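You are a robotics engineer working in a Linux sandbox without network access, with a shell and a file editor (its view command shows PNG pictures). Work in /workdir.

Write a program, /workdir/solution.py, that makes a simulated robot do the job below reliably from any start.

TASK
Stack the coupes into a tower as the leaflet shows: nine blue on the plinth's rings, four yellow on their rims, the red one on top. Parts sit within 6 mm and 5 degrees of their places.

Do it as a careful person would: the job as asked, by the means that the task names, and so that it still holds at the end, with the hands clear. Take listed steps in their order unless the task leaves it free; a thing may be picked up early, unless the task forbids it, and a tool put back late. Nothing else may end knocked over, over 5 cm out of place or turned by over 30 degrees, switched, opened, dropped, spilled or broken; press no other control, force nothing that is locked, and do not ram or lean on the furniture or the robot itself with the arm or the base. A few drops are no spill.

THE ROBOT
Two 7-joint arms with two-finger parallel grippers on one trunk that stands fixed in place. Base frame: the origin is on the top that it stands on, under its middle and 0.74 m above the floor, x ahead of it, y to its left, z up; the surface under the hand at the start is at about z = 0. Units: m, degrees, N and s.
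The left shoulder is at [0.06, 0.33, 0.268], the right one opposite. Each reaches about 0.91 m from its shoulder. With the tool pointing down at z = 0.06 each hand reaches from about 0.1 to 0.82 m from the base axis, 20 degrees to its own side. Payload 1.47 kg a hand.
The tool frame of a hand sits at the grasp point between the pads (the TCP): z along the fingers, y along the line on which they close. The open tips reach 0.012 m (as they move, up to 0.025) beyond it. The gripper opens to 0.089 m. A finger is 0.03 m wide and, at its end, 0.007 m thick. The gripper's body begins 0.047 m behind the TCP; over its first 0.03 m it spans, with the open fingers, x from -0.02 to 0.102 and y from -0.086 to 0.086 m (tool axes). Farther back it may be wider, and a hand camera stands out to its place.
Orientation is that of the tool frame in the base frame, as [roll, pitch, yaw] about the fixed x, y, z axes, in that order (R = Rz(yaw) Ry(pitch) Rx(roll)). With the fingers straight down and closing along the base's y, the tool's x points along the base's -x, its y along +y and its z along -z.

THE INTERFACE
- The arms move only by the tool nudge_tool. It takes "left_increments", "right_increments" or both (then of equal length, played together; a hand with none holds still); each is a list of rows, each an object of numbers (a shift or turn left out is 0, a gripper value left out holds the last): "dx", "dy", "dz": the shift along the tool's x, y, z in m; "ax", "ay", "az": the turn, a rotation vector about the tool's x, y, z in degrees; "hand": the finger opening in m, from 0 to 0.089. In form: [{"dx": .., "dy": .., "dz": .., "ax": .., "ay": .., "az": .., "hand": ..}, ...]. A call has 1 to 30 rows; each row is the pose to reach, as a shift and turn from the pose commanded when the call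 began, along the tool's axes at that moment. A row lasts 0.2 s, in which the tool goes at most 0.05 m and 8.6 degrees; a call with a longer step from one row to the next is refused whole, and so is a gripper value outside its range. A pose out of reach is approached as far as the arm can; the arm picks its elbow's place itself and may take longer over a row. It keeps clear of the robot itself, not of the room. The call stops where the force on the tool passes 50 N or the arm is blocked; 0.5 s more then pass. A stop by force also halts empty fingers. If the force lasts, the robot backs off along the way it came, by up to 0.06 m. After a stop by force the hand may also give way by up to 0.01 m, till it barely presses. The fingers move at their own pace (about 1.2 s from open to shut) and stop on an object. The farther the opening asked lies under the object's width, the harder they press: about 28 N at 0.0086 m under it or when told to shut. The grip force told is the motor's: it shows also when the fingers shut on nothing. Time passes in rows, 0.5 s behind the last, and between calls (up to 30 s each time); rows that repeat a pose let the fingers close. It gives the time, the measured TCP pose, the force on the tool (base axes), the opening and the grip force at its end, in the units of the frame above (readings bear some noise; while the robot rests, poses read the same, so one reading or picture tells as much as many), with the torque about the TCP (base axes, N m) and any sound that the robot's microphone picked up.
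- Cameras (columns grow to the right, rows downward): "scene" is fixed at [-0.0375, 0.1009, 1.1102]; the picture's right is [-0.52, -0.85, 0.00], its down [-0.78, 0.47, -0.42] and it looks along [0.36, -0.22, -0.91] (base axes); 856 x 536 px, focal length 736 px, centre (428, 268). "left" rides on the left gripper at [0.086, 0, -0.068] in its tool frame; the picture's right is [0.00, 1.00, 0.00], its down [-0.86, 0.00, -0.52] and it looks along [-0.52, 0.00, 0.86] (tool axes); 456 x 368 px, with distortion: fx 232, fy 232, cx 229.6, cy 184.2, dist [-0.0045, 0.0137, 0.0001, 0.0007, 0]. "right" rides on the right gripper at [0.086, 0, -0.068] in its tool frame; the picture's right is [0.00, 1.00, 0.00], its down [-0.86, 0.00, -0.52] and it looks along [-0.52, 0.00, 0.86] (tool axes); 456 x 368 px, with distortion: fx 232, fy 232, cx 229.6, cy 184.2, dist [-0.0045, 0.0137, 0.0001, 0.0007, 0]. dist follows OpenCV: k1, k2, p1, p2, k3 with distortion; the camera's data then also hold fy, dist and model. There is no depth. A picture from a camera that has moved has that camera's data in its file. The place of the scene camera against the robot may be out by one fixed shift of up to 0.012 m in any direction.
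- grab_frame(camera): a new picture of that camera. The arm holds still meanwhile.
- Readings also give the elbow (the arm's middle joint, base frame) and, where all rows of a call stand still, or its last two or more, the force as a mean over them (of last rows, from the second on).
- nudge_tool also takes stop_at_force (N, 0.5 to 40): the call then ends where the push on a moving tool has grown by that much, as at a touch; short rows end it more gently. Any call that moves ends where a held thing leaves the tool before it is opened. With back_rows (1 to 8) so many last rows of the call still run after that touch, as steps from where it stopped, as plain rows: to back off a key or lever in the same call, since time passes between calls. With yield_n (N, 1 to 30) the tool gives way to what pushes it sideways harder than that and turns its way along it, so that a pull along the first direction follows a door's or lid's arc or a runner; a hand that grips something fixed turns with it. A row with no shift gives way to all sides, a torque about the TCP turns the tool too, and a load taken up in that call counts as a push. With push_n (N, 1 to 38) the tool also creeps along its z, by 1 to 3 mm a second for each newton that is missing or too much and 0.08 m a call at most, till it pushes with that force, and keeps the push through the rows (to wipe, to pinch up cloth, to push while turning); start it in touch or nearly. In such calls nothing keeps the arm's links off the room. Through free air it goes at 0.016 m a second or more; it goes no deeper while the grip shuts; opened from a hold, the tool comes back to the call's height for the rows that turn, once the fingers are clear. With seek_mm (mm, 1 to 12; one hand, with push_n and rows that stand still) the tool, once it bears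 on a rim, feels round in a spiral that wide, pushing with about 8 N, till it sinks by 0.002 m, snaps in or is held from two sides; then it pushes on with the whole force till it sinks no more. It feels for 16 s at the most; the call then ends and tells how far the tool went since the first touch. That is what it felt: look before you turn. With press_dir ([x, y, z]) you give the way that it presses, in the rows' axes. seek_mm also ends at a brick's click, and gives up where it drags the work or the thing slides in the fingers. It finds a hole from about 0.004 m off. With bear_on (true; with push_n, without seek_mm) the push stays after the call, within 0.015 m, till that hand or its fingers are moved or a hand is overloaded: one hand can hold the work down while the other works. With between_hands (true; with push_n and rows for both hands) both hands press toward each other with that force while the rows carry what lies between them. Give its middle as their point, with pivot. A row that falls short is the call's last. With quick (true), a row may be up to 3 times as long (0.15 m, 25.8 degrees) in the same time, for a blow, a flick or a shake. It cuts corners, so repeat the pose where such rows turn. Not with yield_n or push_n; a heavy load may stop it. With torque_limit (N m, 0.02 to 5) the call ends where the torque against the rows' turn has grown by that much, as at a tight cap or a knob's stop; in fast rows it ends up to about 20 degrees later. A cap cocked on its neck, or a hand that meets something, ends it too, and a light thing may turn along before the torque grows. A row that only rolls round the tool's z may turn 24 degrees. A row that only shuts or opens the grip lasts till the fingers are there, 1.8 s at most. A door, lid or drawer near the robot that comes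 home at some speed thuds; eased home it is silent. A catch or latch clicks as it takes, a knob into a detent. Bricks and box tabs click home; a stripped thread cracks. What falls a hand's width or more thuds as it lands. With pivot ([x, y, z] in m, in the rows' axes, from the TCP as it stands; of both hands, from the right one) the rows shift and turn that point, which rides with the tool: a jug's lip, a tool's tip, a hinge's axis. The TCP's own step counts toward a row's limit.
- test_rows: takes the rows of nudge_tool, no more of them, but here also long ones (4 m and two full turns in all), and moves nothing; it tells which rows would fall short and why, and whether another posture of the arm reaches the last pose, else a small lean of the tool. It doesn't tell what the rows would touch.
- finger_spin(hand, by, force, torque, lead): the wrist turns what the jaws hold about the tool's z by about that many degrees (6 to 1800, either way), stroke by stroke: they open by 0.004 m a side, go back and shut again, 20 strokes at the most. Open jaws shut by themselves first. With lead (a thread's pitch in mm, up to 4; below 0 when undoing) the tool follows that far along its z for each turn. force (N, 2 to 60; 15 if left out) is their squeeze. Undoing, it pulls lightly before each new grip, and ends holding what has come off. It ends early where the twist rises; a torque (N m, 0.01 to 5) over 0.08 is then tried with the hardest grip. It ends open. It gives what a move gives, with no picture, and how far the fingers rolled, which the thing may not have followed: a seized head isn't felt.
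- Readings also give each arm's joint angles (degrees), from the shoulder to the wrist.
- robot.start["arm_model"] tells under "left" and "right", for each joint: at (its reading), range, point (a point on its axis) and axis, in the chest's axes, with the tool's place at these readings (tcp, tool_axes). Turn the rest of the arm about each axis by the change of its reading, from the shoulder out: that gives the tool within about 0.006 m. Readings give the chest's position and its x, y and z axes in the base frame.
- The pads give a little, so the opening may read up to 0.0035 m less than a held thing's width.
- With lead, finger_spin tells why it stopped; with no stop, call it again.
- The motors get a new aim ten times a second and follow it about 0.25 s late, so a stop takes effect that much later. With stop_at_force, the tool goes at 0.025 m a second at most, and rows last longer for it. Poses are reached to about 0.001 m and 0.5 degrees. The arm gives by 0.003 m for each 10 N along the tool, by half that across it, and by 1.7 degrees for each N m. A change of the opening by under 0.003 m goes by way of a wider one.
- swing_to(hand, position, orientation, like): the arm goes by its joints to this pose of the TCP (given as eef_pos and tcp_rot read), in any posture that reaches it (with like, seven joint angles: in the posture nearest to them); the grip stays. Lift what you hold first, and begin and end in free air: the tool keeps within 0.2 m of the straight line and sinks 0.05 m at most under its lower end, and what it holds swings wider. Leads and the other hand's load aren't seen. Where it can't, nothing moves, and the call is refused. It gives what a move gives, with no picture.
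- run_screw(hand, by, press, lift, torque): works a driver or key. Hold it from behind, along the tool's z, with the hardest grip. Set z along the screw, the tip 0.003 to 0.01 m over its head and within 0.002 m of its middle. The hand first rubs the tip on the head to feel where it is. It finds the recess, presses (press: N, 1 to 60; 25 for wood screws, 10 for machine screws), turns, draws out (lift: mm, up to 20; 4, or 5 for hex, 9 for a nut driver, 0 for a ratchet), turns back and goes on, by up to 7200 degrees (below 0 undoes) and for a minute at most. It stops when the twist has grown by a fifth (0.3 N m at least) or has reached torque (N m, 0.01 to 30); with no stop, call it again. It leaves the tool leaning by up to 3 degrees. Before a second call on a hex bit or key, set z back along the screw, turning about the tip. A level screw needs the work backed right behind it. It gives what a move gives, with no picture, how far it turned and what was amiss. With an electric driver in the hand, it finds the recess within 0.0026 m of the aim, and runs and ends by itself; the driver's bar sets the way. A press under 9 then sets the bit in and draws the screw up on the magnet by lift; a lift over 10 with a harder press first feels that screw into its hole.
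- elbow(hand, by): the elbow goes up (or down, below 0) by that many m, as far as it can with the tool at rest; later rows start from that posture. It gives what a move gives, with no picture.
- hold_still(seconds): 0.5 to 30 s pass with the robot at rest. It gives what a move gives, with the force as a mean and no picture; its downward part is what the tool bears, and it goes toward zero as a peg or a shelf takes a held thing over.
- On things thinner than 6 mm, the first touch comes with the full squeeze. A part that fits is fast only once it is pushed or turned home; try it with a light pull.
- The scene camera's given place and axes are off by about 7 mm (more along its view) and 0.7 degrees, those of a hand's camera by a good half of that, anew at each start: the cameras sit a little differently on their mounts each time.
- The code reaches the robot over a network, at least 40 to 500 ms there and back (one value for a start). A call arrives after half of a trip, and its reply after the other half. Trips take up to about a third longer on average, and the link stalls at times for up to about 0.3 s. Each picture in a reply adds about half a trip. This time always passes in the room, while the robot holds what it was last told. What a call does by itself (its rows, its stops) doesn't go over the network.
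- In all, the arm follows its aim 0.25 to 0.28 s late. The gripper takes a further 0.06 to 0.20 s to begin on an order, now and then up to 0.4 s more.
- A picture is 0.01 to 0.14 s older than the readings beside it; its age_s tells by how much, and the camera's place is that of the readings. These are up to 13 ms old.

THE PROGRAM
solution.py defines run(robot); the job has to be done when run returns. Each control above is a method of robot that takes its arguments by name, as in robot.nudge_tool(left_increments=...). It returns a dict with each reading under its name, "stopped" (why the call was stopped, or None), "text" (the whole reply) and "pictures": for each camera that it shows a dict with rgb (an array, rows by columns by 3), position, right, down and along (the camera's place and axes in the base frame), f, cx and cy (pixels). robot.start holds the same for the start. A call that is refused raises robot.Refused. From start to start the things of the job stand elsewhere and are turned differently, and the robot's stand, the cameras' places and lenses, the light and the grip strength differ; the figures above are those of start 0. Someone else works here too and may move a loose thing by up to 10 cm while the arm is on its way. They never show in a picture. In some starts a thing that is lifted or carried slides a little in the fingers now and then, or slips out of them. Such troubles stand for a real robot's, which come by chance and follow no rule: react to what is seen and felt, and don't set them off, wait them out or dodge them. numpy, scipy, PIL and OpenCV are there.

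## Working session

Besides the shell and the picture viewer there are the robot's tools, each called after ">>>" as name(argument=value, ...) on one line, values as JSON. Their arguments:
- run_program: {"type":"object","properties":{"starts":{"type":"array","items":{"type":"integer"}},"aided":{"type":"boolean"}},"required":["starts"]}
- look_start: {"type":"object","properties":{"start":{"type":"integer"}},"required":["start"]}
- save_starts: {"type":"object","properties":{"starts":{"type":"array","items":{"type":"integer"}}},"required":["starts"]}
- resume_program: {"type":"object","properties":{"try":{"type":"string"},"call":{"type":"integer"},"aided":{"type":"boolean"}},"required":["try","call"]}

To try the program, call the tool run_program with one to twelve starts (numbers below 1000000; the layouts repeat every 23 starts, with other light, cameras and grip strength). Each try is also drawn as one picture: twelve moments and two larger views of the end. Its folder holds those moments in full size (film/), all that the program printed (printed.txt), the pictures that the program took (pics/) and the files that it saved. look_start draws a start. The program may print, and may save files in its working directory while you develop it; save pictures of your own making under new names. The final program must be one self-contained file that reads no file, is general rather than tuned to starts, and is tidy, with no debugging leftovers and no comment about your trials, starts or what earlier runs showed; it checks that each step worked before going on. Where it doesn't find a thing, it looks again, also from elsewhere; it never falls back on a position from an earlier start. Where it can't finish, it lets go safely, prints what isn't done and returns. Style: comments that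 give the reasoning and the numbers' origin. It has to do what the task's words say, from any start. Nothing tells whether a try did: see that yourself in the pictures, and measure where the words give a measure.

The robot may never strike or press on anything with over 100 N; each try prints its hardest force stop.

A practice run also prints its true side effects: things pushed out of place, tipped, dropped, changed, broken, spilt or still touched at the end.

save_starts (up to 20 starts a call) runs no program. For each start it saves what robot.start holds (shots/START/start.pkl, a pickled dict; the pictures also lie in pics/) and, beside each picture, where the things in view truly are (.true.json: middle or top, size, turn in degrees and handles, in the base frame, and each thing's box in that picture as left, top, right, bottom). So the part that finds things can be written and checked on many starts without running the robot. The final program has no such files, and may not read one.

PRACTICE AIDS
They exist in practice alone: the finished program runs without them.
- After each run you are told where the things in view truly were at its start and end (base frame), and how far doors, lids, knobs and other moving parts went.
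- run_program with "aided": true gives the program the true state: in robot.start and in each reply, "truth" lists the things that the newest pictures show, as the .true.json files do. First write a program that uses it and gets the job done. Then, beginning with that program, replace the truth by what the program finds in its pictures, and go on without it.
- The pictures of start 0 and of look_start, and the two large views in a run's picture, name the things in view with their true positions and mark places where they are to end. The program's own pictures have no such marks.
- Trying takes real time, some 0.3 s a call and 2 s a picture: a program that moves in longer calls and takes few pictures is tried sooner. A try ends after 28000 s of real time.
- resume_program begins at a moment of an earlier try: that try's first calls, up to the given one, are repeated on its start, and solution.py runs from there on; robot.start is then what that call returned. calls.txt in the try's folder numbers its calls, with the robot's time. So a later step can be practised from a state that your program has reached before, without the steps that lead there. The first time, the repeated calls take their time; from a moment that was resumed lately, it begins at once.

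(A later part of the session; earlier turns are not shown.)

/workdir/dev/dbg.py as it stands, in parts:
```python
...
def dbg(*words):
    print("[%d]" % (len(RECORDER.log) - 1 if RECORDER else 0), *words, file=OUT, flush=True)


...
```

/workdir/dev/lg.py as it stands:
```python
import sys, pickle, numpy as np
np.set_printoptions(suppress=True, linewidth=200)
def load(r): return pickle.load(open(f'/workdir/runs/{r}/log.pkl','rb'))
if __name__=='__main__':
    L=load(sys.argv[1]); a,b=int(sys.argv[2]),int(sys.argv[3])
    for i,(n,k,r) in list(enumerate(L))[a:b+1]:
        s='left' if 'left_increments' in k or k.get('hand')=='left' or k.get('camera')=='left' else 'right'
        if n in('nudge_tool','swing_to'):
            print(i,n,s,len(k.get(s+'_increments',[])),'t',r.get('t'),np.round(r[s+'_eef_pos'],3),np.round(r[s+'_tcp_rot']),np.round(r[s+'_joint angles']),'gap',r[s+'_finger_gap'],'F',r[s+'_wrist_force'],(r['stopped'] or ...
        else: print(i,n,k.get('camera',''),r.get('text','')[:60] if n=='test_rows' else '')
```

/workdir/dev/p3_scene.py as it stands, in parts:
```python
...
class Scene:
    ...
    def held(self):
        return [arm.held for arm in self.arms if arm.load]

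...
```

View /workdir/dev/z.png

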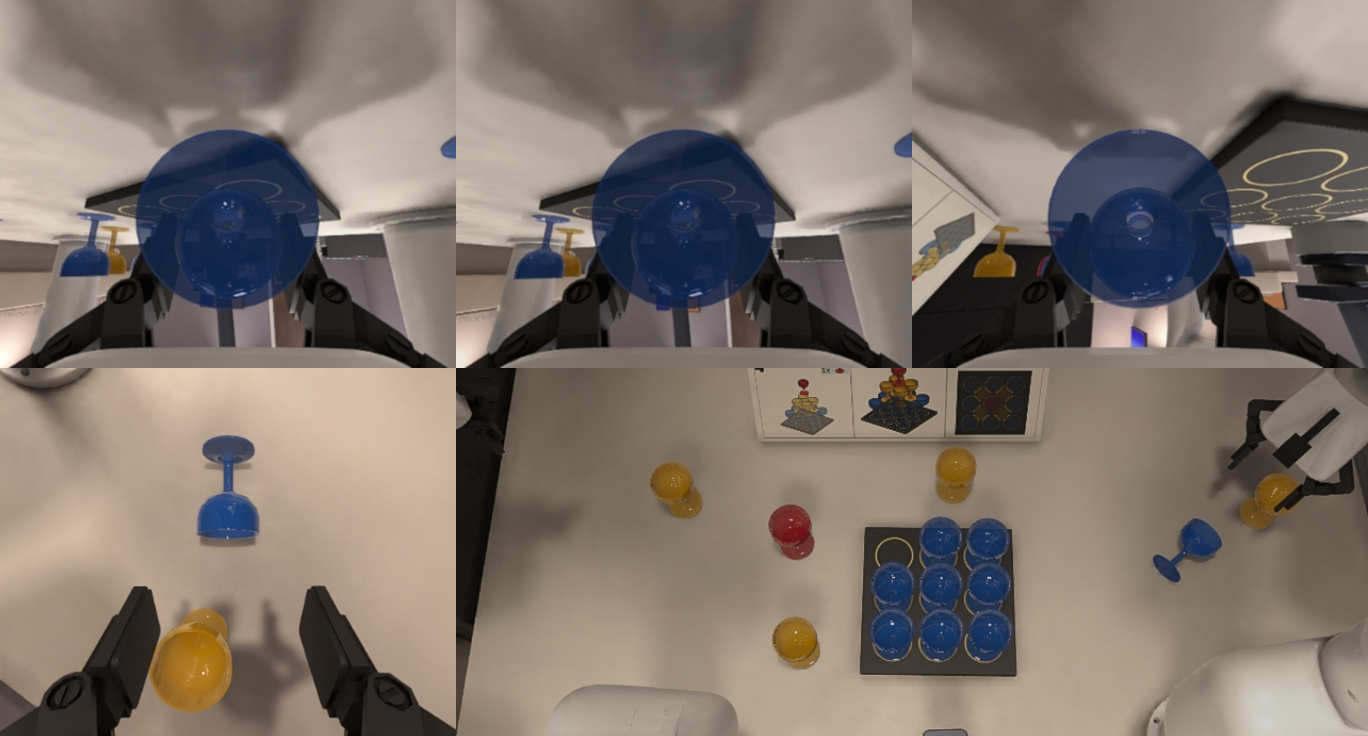

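```bash
cd /workdir/dev; python3 - <<'E'
import lg, numpy as np
for run,idx in (('017_start160',(157,349,805,837)),('017_start141',(196,435)),('017_start147',None)):
    L=lg.load(run)
    if idx is None: idx=[int(l[1:l.index(']')]) for l in open(f'/workdir/runs/{run}/dbg.txt') if 'slipped' in l]
    for i in idx:
        n,k,r=L[i]; s='left' if 'left_increments' in k else 'right'
        print(run,i,n,len(k.get(s+'_increments',[])),r['stopped'],r[s+'_eef_pos'],r[s+'_finger_gap'],r[s+'_grip_force'], r['text'].split('\n')[-1][:200] if not r['stopped'] else '', [l for l in r['text'].split('\n') if 'sound' in l or 'heard' in l])
E
for r in 142 145 147 152 128; do echo == $r; grep -v "  tower\|home \|  new .* scene" ../runs/017_start$r/dbg.txt | grep -v "  held\|  down\|  plinth\|stray fits" | cut -c1-200 | grep -B3 -A6 TROUBLE; done;  grep "^\[87[0-9]\]\|^\[88[0-9]\]" ../runs/017_start160/dbg.txt | cut -c1-200; python3 lg.py 017_start160 868 883
```

```text
017_start160 157 nudge_tool 23 None [0.2176, 0.015, 0.1872] 0.0474 1.3 heard: thud ['heard: thud']
017_start160 349 nudge_tool 22 stopped in row 18 (left hand): the held thing left the tool; the commanded pose is now the measured one [0.4707, -0.0061, 0.186] 0.0404 0.0  ['heard: thud']
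017_start160 805 nudge_tool 20 stopped in row 7 (right hand): the held thing left the tool; the commanded pose is now the measured one [0.4582, -0.3577, 0.1822] 0.0396 0.0  []
017_start160 837 nudge_tool 21 stopped in row 9 (right hand): the held thing left the tool; the commanded pose is now the measured one [0.4568, -0.3578, 0.1871] 0.0397 0.0  []
017_start141 196 nudge_tool 30 None [0.1882, -0.1471, 0.2023] 0.044 1.6 heard: thud ['heard: thud']
017_start141 435 nudge_tool 30 stopped in row 9 (right hand): the held thing left the tool; the commanded pose is now the measured one [0.1879, -0.1472, 0.3035] 0.0401 0.1  ['heard: thud']
017_start147 243 nudge_tool 23 stopped in row 14 (left hand): the held thing left the tool; the commanded pose is now the measured one [0.4129, -0.1458, 0.1873] 0.0395 0.0  ['heard: thud']
== 142
[198] pick right blue [0.1083 0.168  0.    ] moved [ 1.8 -1.5  0. ] 0.94 gap 0.0552 28.0 twist -119 pitch 0.0 swivels [None, None, None] [None, None, None]
[209] blue at [1.0, -1.0]: off by [-0.4  1.2 -0. ] mm 0.83 right 325.4 [ 0.314 -0.058  0.012]
[228] pick right yellow [ 0.4352 -0.0652  0.    ] moved [0.1 0.5 0. ] 0.91 gap 0.04 0.0 twist -104 pitch 0.0 swivels [None, None, None] [None, None, None]
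[228] TROUBLE the fingers did not close on a bowl [  0.437  -0.07    0.072 180.      0.036 -69.749] 
[232] searched; missing [] 5
[252] pick right yellow [0.4594 0.0217 0.    ] moved [ 0.1 -1.   0. ] 0.91 gap 0.0544 28.3 twist -74 pitch 0.0 swivels [None, None, None] [None, None, None]
[263] yellow at [-0.5, 0.5]: off by [-0.5 -0.9  0. ] mm 0.84 right 400.0 [0.2116 0.0246 0.09  ]
[279] pick left yellow [0.2898 0.4295 0.    ] moved [ 1.2 -0.6  0. ] 0.91 gap 0.0556 27.9 twist 0 pitch 0.0 swivels [None, None, None] [None, None, 0]
[292] yellow at [-0.5, -0.5]: off by [-0.4  1.4  0. ] mm 0.85 left 438.7 [ 0.2182 -0.0371  0.09  ]
[300] pick left yellow [ 0.1809 -0.2854  0.    ] moved [0.9 1.  0. ] 0.91 gap 0.0556 27.9 twist 74 pitch 0.0 swivels [None, None, None] [None, None, None]
== 145
 [[0.2 0.8 0.8 0.8 0.8 0.8 0.8 0.8 0.8 0.2 0.8 0.8 0.8 0.3]
 [0.2 0.8 0.8 0.8 0.8 0.8 0.8 0.8 0.8 0.2 0.8 0.8 0.8 0.2]]
[30] plinth at [ 0.2957  0.0075 -1.3583], rings fit to 0.22 mm; leaflet at [0.522 0.    0.   ]; middle 0.004
[34] TROUBLE the blue coupe is not where it was seen [  0.269   0.41    0.139 180.02   20.04   34.085] 
[35]   no carry right [ 0.081 -0.14   0.   ] -15 20 -> [0.29 0.19 0.  ] 0 [ 0.047  0.225 -0.009  0.157] [  0.28   0.03   0.34 180.    20.    52.99]
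[46] pick right blue [ 0.0807 -0.1388  0.    ] moved [-0.2  1.4  0. ] 0.99 gap 0.0548 28.1 twist -15 pitch 20.0 swivels [None, None, None] [None, None, None]
[56] None: off by [-0.3  0.4  0. ] mm 0.84 right 113.2 [ 0.44 -0.17  0.  ]
[62] pick right blue [ 0.4396 -0.1703  0.    ] moved [-0.1 -0.7  0. ] 0.95 gap 0.0555 28.1 twist 0 pitch 0.0 swivels [None, None, None] [None, None, None]
[73] blue at [-1.0, -1.0]: off by [ 1.  -0.3 -0. ] mm 0.95 right 144.3 [ 0.2322 -0.053   0.012 ]
[79] pick right blue [ 0.3024 -0.3214  0.    ] moved [-0.1 -0.9  0. ] 0.98 gap 0.0555 28.5 twist -14 pitch 0.0 swivels [None, None, None] [None, None, None]
== 147
[224] pick left blue [0.2859 0.4313 0.    ] moved [-1.1 -2.   0. ] 1.0 gap 0.0545 23.3 twist 104 pitch 0.0 swivels [None, None, None] [None, None, None]
[235] blue at [1.0, 0.0]: off by [-1.7 -0.3 -0. ] mm 0.81 left 396.1 [0.357  0.0002 0.012 ]
[241] pick left blue [ 0.2104 -0.2961  0.    ] moved [1.  0.6 0. ] 0.95 gap 0.0549 23.1 twist 89 pitch 0.0 swivels [None, None, None] [None, None, None]
[243] TROUBLE the blue coupe slipped out [  0.413  -0.146   0.187 179.8    -0.2    36.4  ] 
[246] searched; missing [] 7
[267] pick right blue [ 0.2897 -0.2109  0.    ] moved [-0.   0.6  0. ] 0.64 gap 0.0549 22.7 twist -30 pitch 0.0 swivels [None, None, None] [None, None, None]
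[278] blue at [0.0, 1.0]: off by [-0.2 -0.7 -0. ] mm 0.79 right 467.6 [0.295  0.0622 0.012 ]
[284] pick right blue [0.2388 0.2579 0.    ] moved [-0.3  0.4  0. ] 0.94 gap 0.0549 23.0 twist -15 pitch 0.0 swivels [None, None, None] [None, None, None]
[295] blue at [1.0, 1.0]: off by [-0.1 -0.1 -0. ] mm 0.81 right 494.3 [0.357  0.0622 0.012 ]
[315] pick right yellow [ 0.1376 -0.0421  0.    ] moved [ 0.4 -0.5  0. ] 0.91 gap 0.0552 22.7 twist -44 pitch 0.0 swivels [0, None, None] [None, None, None]
== 152
[61] pick right blue [ 0.1682 -0.2929  0.    ] moved [0.8 0.5 0. ] 0.92 gap 0.0557 24.9 twist 0 pitch 32.0 swivels [None, None, None] [None, None, 0]
[73] None: off by [ 1.2 -0.1  0. ] mm 0.94 right 127.6 [ 0.17 -0.11  0.  ]
[80]   shifted red [0.204 0.321 0.   ] left 0.91
[80] TROUBLE the red coupe is not where it was seen [  0.191   0.25    0.139 180.04   19.98  -31.284] 
[87] pick left blue [0.3228 0.0737 0.    ] moved [0.2 0.2 0. ] 0.95 gap 0.0558 25.1 twist 15 pitch 0.0 swivels [None, None, None] [None, None, 0]
[100] blue at [-1.0, 1.0]: off by [-0.  1. -0.] mm 0.92 left 170.9 [ 0.2642 -0.0563  0.012 ]
[108] pick left blue [0.4328 0.1044 0.    ] moved [-0.2 -0.1  0. ] 0.89 gap 0.0534 24.6 twist 30 pitch 0.0 swivels [None, None, None] [None, None, None]
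[119] blue at [-1.0, 0.0]: off by [-0.1  0.3 -0. ] mm 0.87 left 199.1 [ 0.2783 -0.1166  0.012 ]
[125] pick left blue [0.1308 0.1126 0.    ] moved [-0.1  0.7  0. ] 0.95 gap 0.0556 24.9 twist 29 pitch 0.0 swivels [None, None, None] [None, None, None]
[136] blue at [-1.0, -1.0]: off by [ 0.3  0.5 -0. ] mm 0.78 left 225.7 [ 0.2925 -0.177   0.012 ]
== 128
[226]   no fetch right [ 0.255 -0.281  0.   ] -44 0 -> [ 0.298 -0.136  0.012] -80 reach [  0.26  -0.28   0.29 180.     0.   -30.92]
[226]   no fetch right [ 0.255 -0.281  0.   ] -15 0 -> [ 0.298 -0.136  0.012] -80 reach [  0.26  -0.28   0.29 180.     0.    -0.92]
[230]   no fetch right [ 0.258 -0.282  0.   ] 15 0 -> [ 0.298 -0.136  0.012] -80 reach [  0.26  -0.28   0.29 180.     0.    29.08]
[230] TROUBLE the blue coupe can't be got as planned [  0.259  -0.279   0.136 180.     -0.04   29.046] 
[231]   no fetch right [ 0.258 -0.282  0.   ] -15 0 -> [ 0.298 -0.136  0.012] -80 reach [  0.26  -0.28   0.29 180.     0.    -1.22]
[231]   no fetch right [ 0.258 -0.282  0.   ] -44 0 -> [ 0.298 -0.136  0.012] -80 reach [  0.26  -0.28   0.29 180.     0.   -31.22]
[231]   no fetch right [ 0.258 -0.282  0.   ] -74 0 -> [ 0.298 -0.136  0.012] -80 reach [  0.26  -0.29   0.29 180.     0.   -61.22]
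[231]   no carry right [ 0.258 -0.282  0.   ] 44 0 -> [ 0.298 -0.136  0.012] -80 [ 0.047 -0.     0.019  0.186] [  0.26  -0.28   0.16 180.     0.    58.78]
[240] pick left blue [ 0.2576 -0.2808  0.    ] moved [-0.4  0.8  0. ] 0.92 gap 0.0549 27.7 twist 15 pitch 0.0 swivels [None, None, None] [None, None, None]
[251] blue at [1.0, -1.0]: off by [-0.4  1.6 -0. ] mm 0.7 left 379.6 [ 0.2981 -0.1362  0.012 ]
[874]   held [ -7.  -26.1   7.1] tilt 24.4 0.47 gap 0.0553
[877]   down True [-0.   0.1  4.7]
[880] None: off by [0. 0. 0.] mm 0.0 right 1551.6 [ 0.44 -0.41  0.  ]
[880] TROUBLE the coupe is not where it was let go [   0.45    -0.371    0.123  179.88   -43.    -101.78 ] 
[883]   new blue [ 0.456 -0.375  0.   ] scene 0.87
[883] searched; missing [] 6
868 nudge_tool right 1 t 1525.8 [ 0.499 -0.373  0.029] [180.  20.  94.] [ 34.  19. -33. 136. -21.  29. -73.] gap 0.0553 F [-0.7, 0.2, 0.5] 
869 test_rows  every row is in reach
870 nudge_tool right 6 t 1528.1 [ 0.496 -0.317  0.186] [-180.   20.   94.] [ 40.  -2. -29. 127. -24.  60. -69.] gap 0.0553 F [0.2, -0.3, -0.4] 
871 nudge_tool right 30 t 1534.9 [ 0.464 -0.322  0.188] [-180.  -55.  -74.] [-14.  -2.  41. 137. -56.  72. 134.] gap 0.0553 F [-0.3, -1.0, 0.7] 
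872 nudge_tool right 6 t 1536.9 [ 0.459 -0.322  0.187] [-180.  -68. -102.] [ -4.  26.  37. 112. -54. 109. 153.] gap 0.0553 F [-0.3, -0.5, -0.5] 
873 nudge_tool right 28 t 1543.3 [ 0.44  -0.408  0.099] [ 180.  -67. -102.] [-10.  28.  30. 124. -61.  94. 159.] gap 0.0553 F [0.3, 0.4, 0.0] 
874 grab_frame right 
875 nudge_tool right 6 t 1545.9 [ 0.441 -0.412  0.082] [ 180.  -43. -102.] [-24.  14.  32. 134. -53.  66. 147.] gap 0.0553 F [-0.2, 0.0, -0.2] 
876 nudge_tool right 1 t 1546.9 [ 0.441 -0.412  0.078] [ 180.  -43. -102.] [-23.  14.  32. 134. -53.  66. 148.] gap 0.0553 F [0.0, -0.6, -1.1] 
877 nudge_tool right 11 t 1548.4 [ 0.441 -0.412  0.078] [ 180.  -43. -102.] [-23.  14.  32. 134. -53.  66. 148.] gap 0.0553 F [-0.6, -0.2, 0.2] stopped in row 3 (right hand): the force on the tool changed by as muc
878 nudge_tool right 1 t 1549.8 [ 0.441 -0.412  0.078] [ 180.  -43. -102.] [-23.  14.  32. 134. -53.  66. 148.] gap 0.0696 F [-1.5, -0.8, -0.1] 
879 nudge_tool right 5 t 1551.6 [ 0.45  -0.371  0.124] [ 180.  -43. -102.] [-20.  10.  35. 130. -45.  73. 144.] gap 0.0696 F [0.4, 0.7, 1.2] 
880 grab_frame right 
881 hold_still  
882 nudge_tool right 5 t 1557.7 [ 0.461 -0.316  0.183] [ 180.  -43. -102.] [-15.   9.  38. 121. -39.  84. 141.] gap 0.0696 F [0.2, 0.0, 0.5] 
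883 grab_frame scene 
```

```bash
cd /workdir/dev; python3 - <<'E'
import lg, views as V, numpy as np, cv2
S=V.S
L=lg.load('017_start160'); calls=[i for i,x in enumerate(L) if x[0]=='grab_frame']
for i in (868,870,871,872,873,874,877,878,880):
    print(i, [(t['centre'],t['tilt']) for t in L[i][2].get('truth') or [] if t['name'].startswith('blue') and t['centre'][1]<-0.25])
ids=[i for i in calls if i in (194,240,773,874,880) or 231<i<240]
print(ids)
a=[V.rgb('017_start160',calls.index(i),L[i][1]['camera'])[...,::-1] for i in ids]
a=a+[a[0]*0]*(6-len(a))
cv2.imwrite('z.png',np.vstack([np.hstack(a[:3]),np.hstack(a[3:6])]))
for i in ids: print(i, [(t['centre'],t['tilt']) for t in L[i][2].get('truth') or [] if t['name'].startswith('blue') and t['centre'][0]>0.4])
E
grep "^\[2[23][0-9]\]\|^\[240\|^\[19[0-4]\]\|^\[76[3-9]\]\|^\[77[0-3]\]" ../runs/017_start160/dbg.txt | grep -v "  no "| cut -c1-200;  grep "^\[45[1-9]\]\|^\[46[0-8]\]" ../runs/017_start141/dbg.txt | grep -v "  no "| cut -c1-200
```

```text
868 [([0.501, -0.408, 0.026], 86)]
870 [([0.498, -0.352, 0.183], 86)]
871 [([0.463, -0.316, 0.153], 11)]
872 [([0.459, -0.324, 0.152], 2)]
873 [([0.44, -0.41, 0.064], 1)]
874 [([0.44, -0.41, 0.064], 1)]
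877 [([0.444, -0.399, 0.045], 23)]
878 [([0.453, -0.375, 0.039], 0)]
880 [([0.453, -0.375, 0.039], 0)]
[194, 234, 240, 773, 874, 880]
194 [([0.425, 0.094, 0.027], 86), ([0.53, -0.287, 0.039], 0)]
234 [([0.439, 0.07, 0.064], 3), ([0.53, -0.287, 0.039], 0)]
240 [([0.442, 0.069, 0.039], 0), ([0.53, -0.287, 0.039], 0)]
773 [([0.439, -0.269, 0.027], 86)]
874 [([0.44, -0.41, 0.064], 1)]
880 [([0.453, -0.375, 0.039], 0)]
[191]   down True [-0.1 -0.3  0.6]
[194] None: off by [ 5.1 -0.2 -0. ] mm 0.4 left 347.9 [0.44  0.13  0.028]
[194] TROUBLE the coupe is not where it was let go [  0.412   0.079   0.075 179.9     5.4    62.4  ] 
[228] pick right blue [0.4435 0.1287 0.0248] moved [-0.3  0.6  0. ] 0.64 gap 0.0556 21.2 twist 14 pitch -32.0 swivels [None, None, None] [None, None, None]
[234]   held [-1.2  0.7  0.4] tilt 2.5 0.83 gap 0.0556
[237]   down True [0.2 0.2 1. ]
[240] None: off by [ 2.8 -0.6  0. ] mm 0.56 right 437.1 [0.44 0.07 0.  ]
[763] pick right blue [ 0.2911 -0.3194  0.0234] moved [ 0.6 -0.3  0. ] 0.73 gap 0.0555 20.5 twist 137 pitch 0.0 swivels [None, None, None] [None, None, None]
[767]   held [-0.1  0.4  1.3] tilt 91.2 0.7 gap 0.0555
[770]   down True [ 0.  -0.1  0.5]
[773] None: off by [ 1.6 -2.1 -0. ] mm 0.38 right 1363.0 [ 0.44  -0.23   0.028]
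[773] TROUBLE the coupe is not where it was let go [  0.457  -0.294   0.078 180.2    -3.6   104.68 ] 
[451] pick right blue [ 0.1741 -0.1278  0.036 ] moved [ 0.9 -0.6  0. ] 0.67 gap 0.0545 28.0 twist -139 pitch -32.0 swivels [None, None, None] [None, 25, 0]
[462]   held [ 0.6  1.4 -0.8] tilt 1.8 0.77 gap 0.0545
[465]   down True [ 0.6  0.5 -1.2]
[468] None: off by [-0.5 -0.   0. ] mm 0.59 right 846.1 [0.38 0.04 0.  ]
```

View /workdir/dev/z.png

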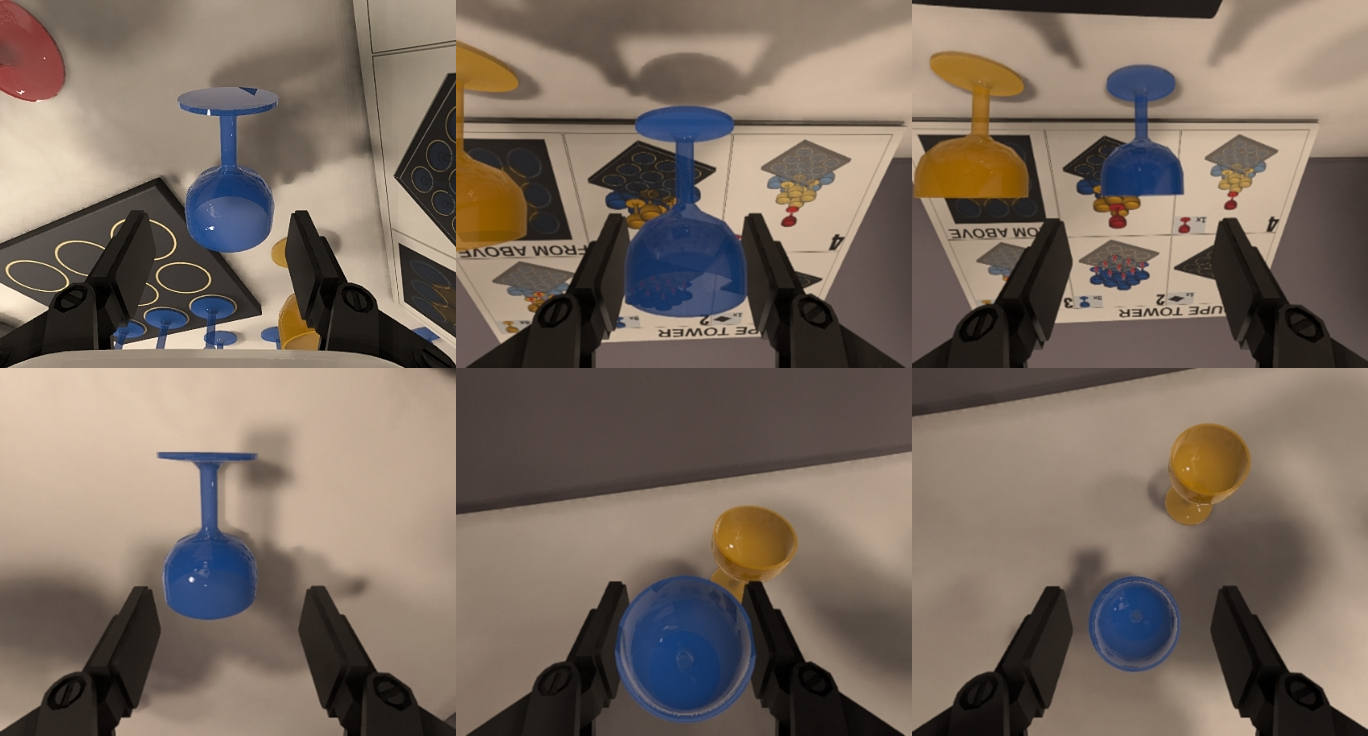

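```bash
cd /workdir/dev; cat > t9.py <<'E'
import lg, glob, os, re, numpy as np
from scipy.spatial.transform import Rotation as R
rows=[]
for d in sorted(glob.glob('/workdir/runs/01[4-9]_start*')+glob.glob('/workdir/runs/02*_start*')):
    run=os.path.basename(d)
    if not os.path.exists(d+'/log.pkl'): continue
    L=lg.load(run); held={}
    for i,(n,k,r) in enumerate(L):
        for s in ('left','right'):
            if s+'_eef_pos' not in r or not r.get('truth'): continue
            if r[s+'_grip_force']>8 and r[s+'_finger_gap']>0.045 and s+'_increments' in k:
                p=np.array(r[s+'_eef_pos']); Rt=R.from_euler('xyz',r[s+'_tcp_rot'],degrees=True)
                c=[t for t in r['truth'] if 'coupe' in t['name'] and np.linalg.norm(np.subtract(t['centre'],p))<0.06]
                if not c: continue
                t=min(c,key=lambda t:np.linalg.norm(np.subtract(t['centre'],p))); loc=Rt.apply(np.subtract(t['centre'],p),inverse=True)*1000
                if s in held and np.linalg.norm(loc-held[s][0])>3.5 and not r['stopped']: print(run,i,s,'moved',(loc-held[s][0]).round(0),'tilt',held[s][1],'->',t['tilt'],'pitch',r[s+'_tcp_rot'][1], 'gap', r[s+'_finger_gap'], 'rows', len(k[s+'_increments']), 'guard' if 'stop_at_force' in k else '')
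                held[s]=(loc,t['tilt'])
            elif r[s+'_grip_force']<8: held.pop(s,None)
E
python3 t9.py; grep -h "  held" ../runs/01[67]*/dbg.txt | sed 's/.*tilt //' | awk '{t=$1; if (t>45) t=(t>90?t-90:90-t); b=int(t); if (b>5) b=5; h[b]++; s[int($2*10)]++} END{for(i=0;i<=5;i++) print "tilt",i,h[i]; for(i=0;i<=10;i++) print "share",i/10,s[i]}'
```

```text
014_start120 37 right moved [ 3. -1.  8.] tilt 0 -> 0 pitch 21.0 gap 0.0543 rows 3 
014_start120 92 left moved [ 0. -0. -7.] tilt 0 -> 1 pitch 0.0 gap 0.0533 rows 12 
014_start120 149 right moved [ 3. -0.  9.] tilt 0 -> 0 pitch 0.1 gap 0.0538 rows 15 
014_start120 420 left moved [-1. -0. -7.] tilt 0 -> 0 pitch 0.2 gap 0.0537 rows 22 
014_start121 314 left moved [ 0.  0. -5.] tilt 0 -> 1 pitch -0.1 gap 0.0539 rows 27 
014_start123 88 right moved [-0.  0.  4.] tilt 0 -> 1 pitch 0.1 gap 0.0552 rows 15 
014_start126 139 right moved [-0. -0. -7.] tilt 0 -> 0 pitch 0.1 gap 0.0534 rows 16 
016_start140 200 right moved [-0. -0. -7.] tilt 0 -> 1 pitch 0.3 gap 0.0535 rows 18 
017_start141 506 right moved [ 2.  1. 16.] tilt 0 -> 0 pitch 0.0 gap 0.0539 rows 18 
017_start147 269 right moved [-1.  1.  4.] tilt 0 -> 2 pitch 0.1 gap 0.0549 rows 20 
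017_start160 269 right moved [ 0. -1.  4.] tilt 0 -> 1 pitch 0.2 gap 0.0538 rows 18 
tilt 0 241
tilt 1 116
tilt 2 26
tilt 3 4
tilt 4 3
tilt 5 1
share 0 
share 0.1 
share 0.2 
share 0.3 
share 0.4 1
share 0.5 
share 0.6 1
share 0.7 18
share 0.8 93
share 0.9 236
share 1 42
```

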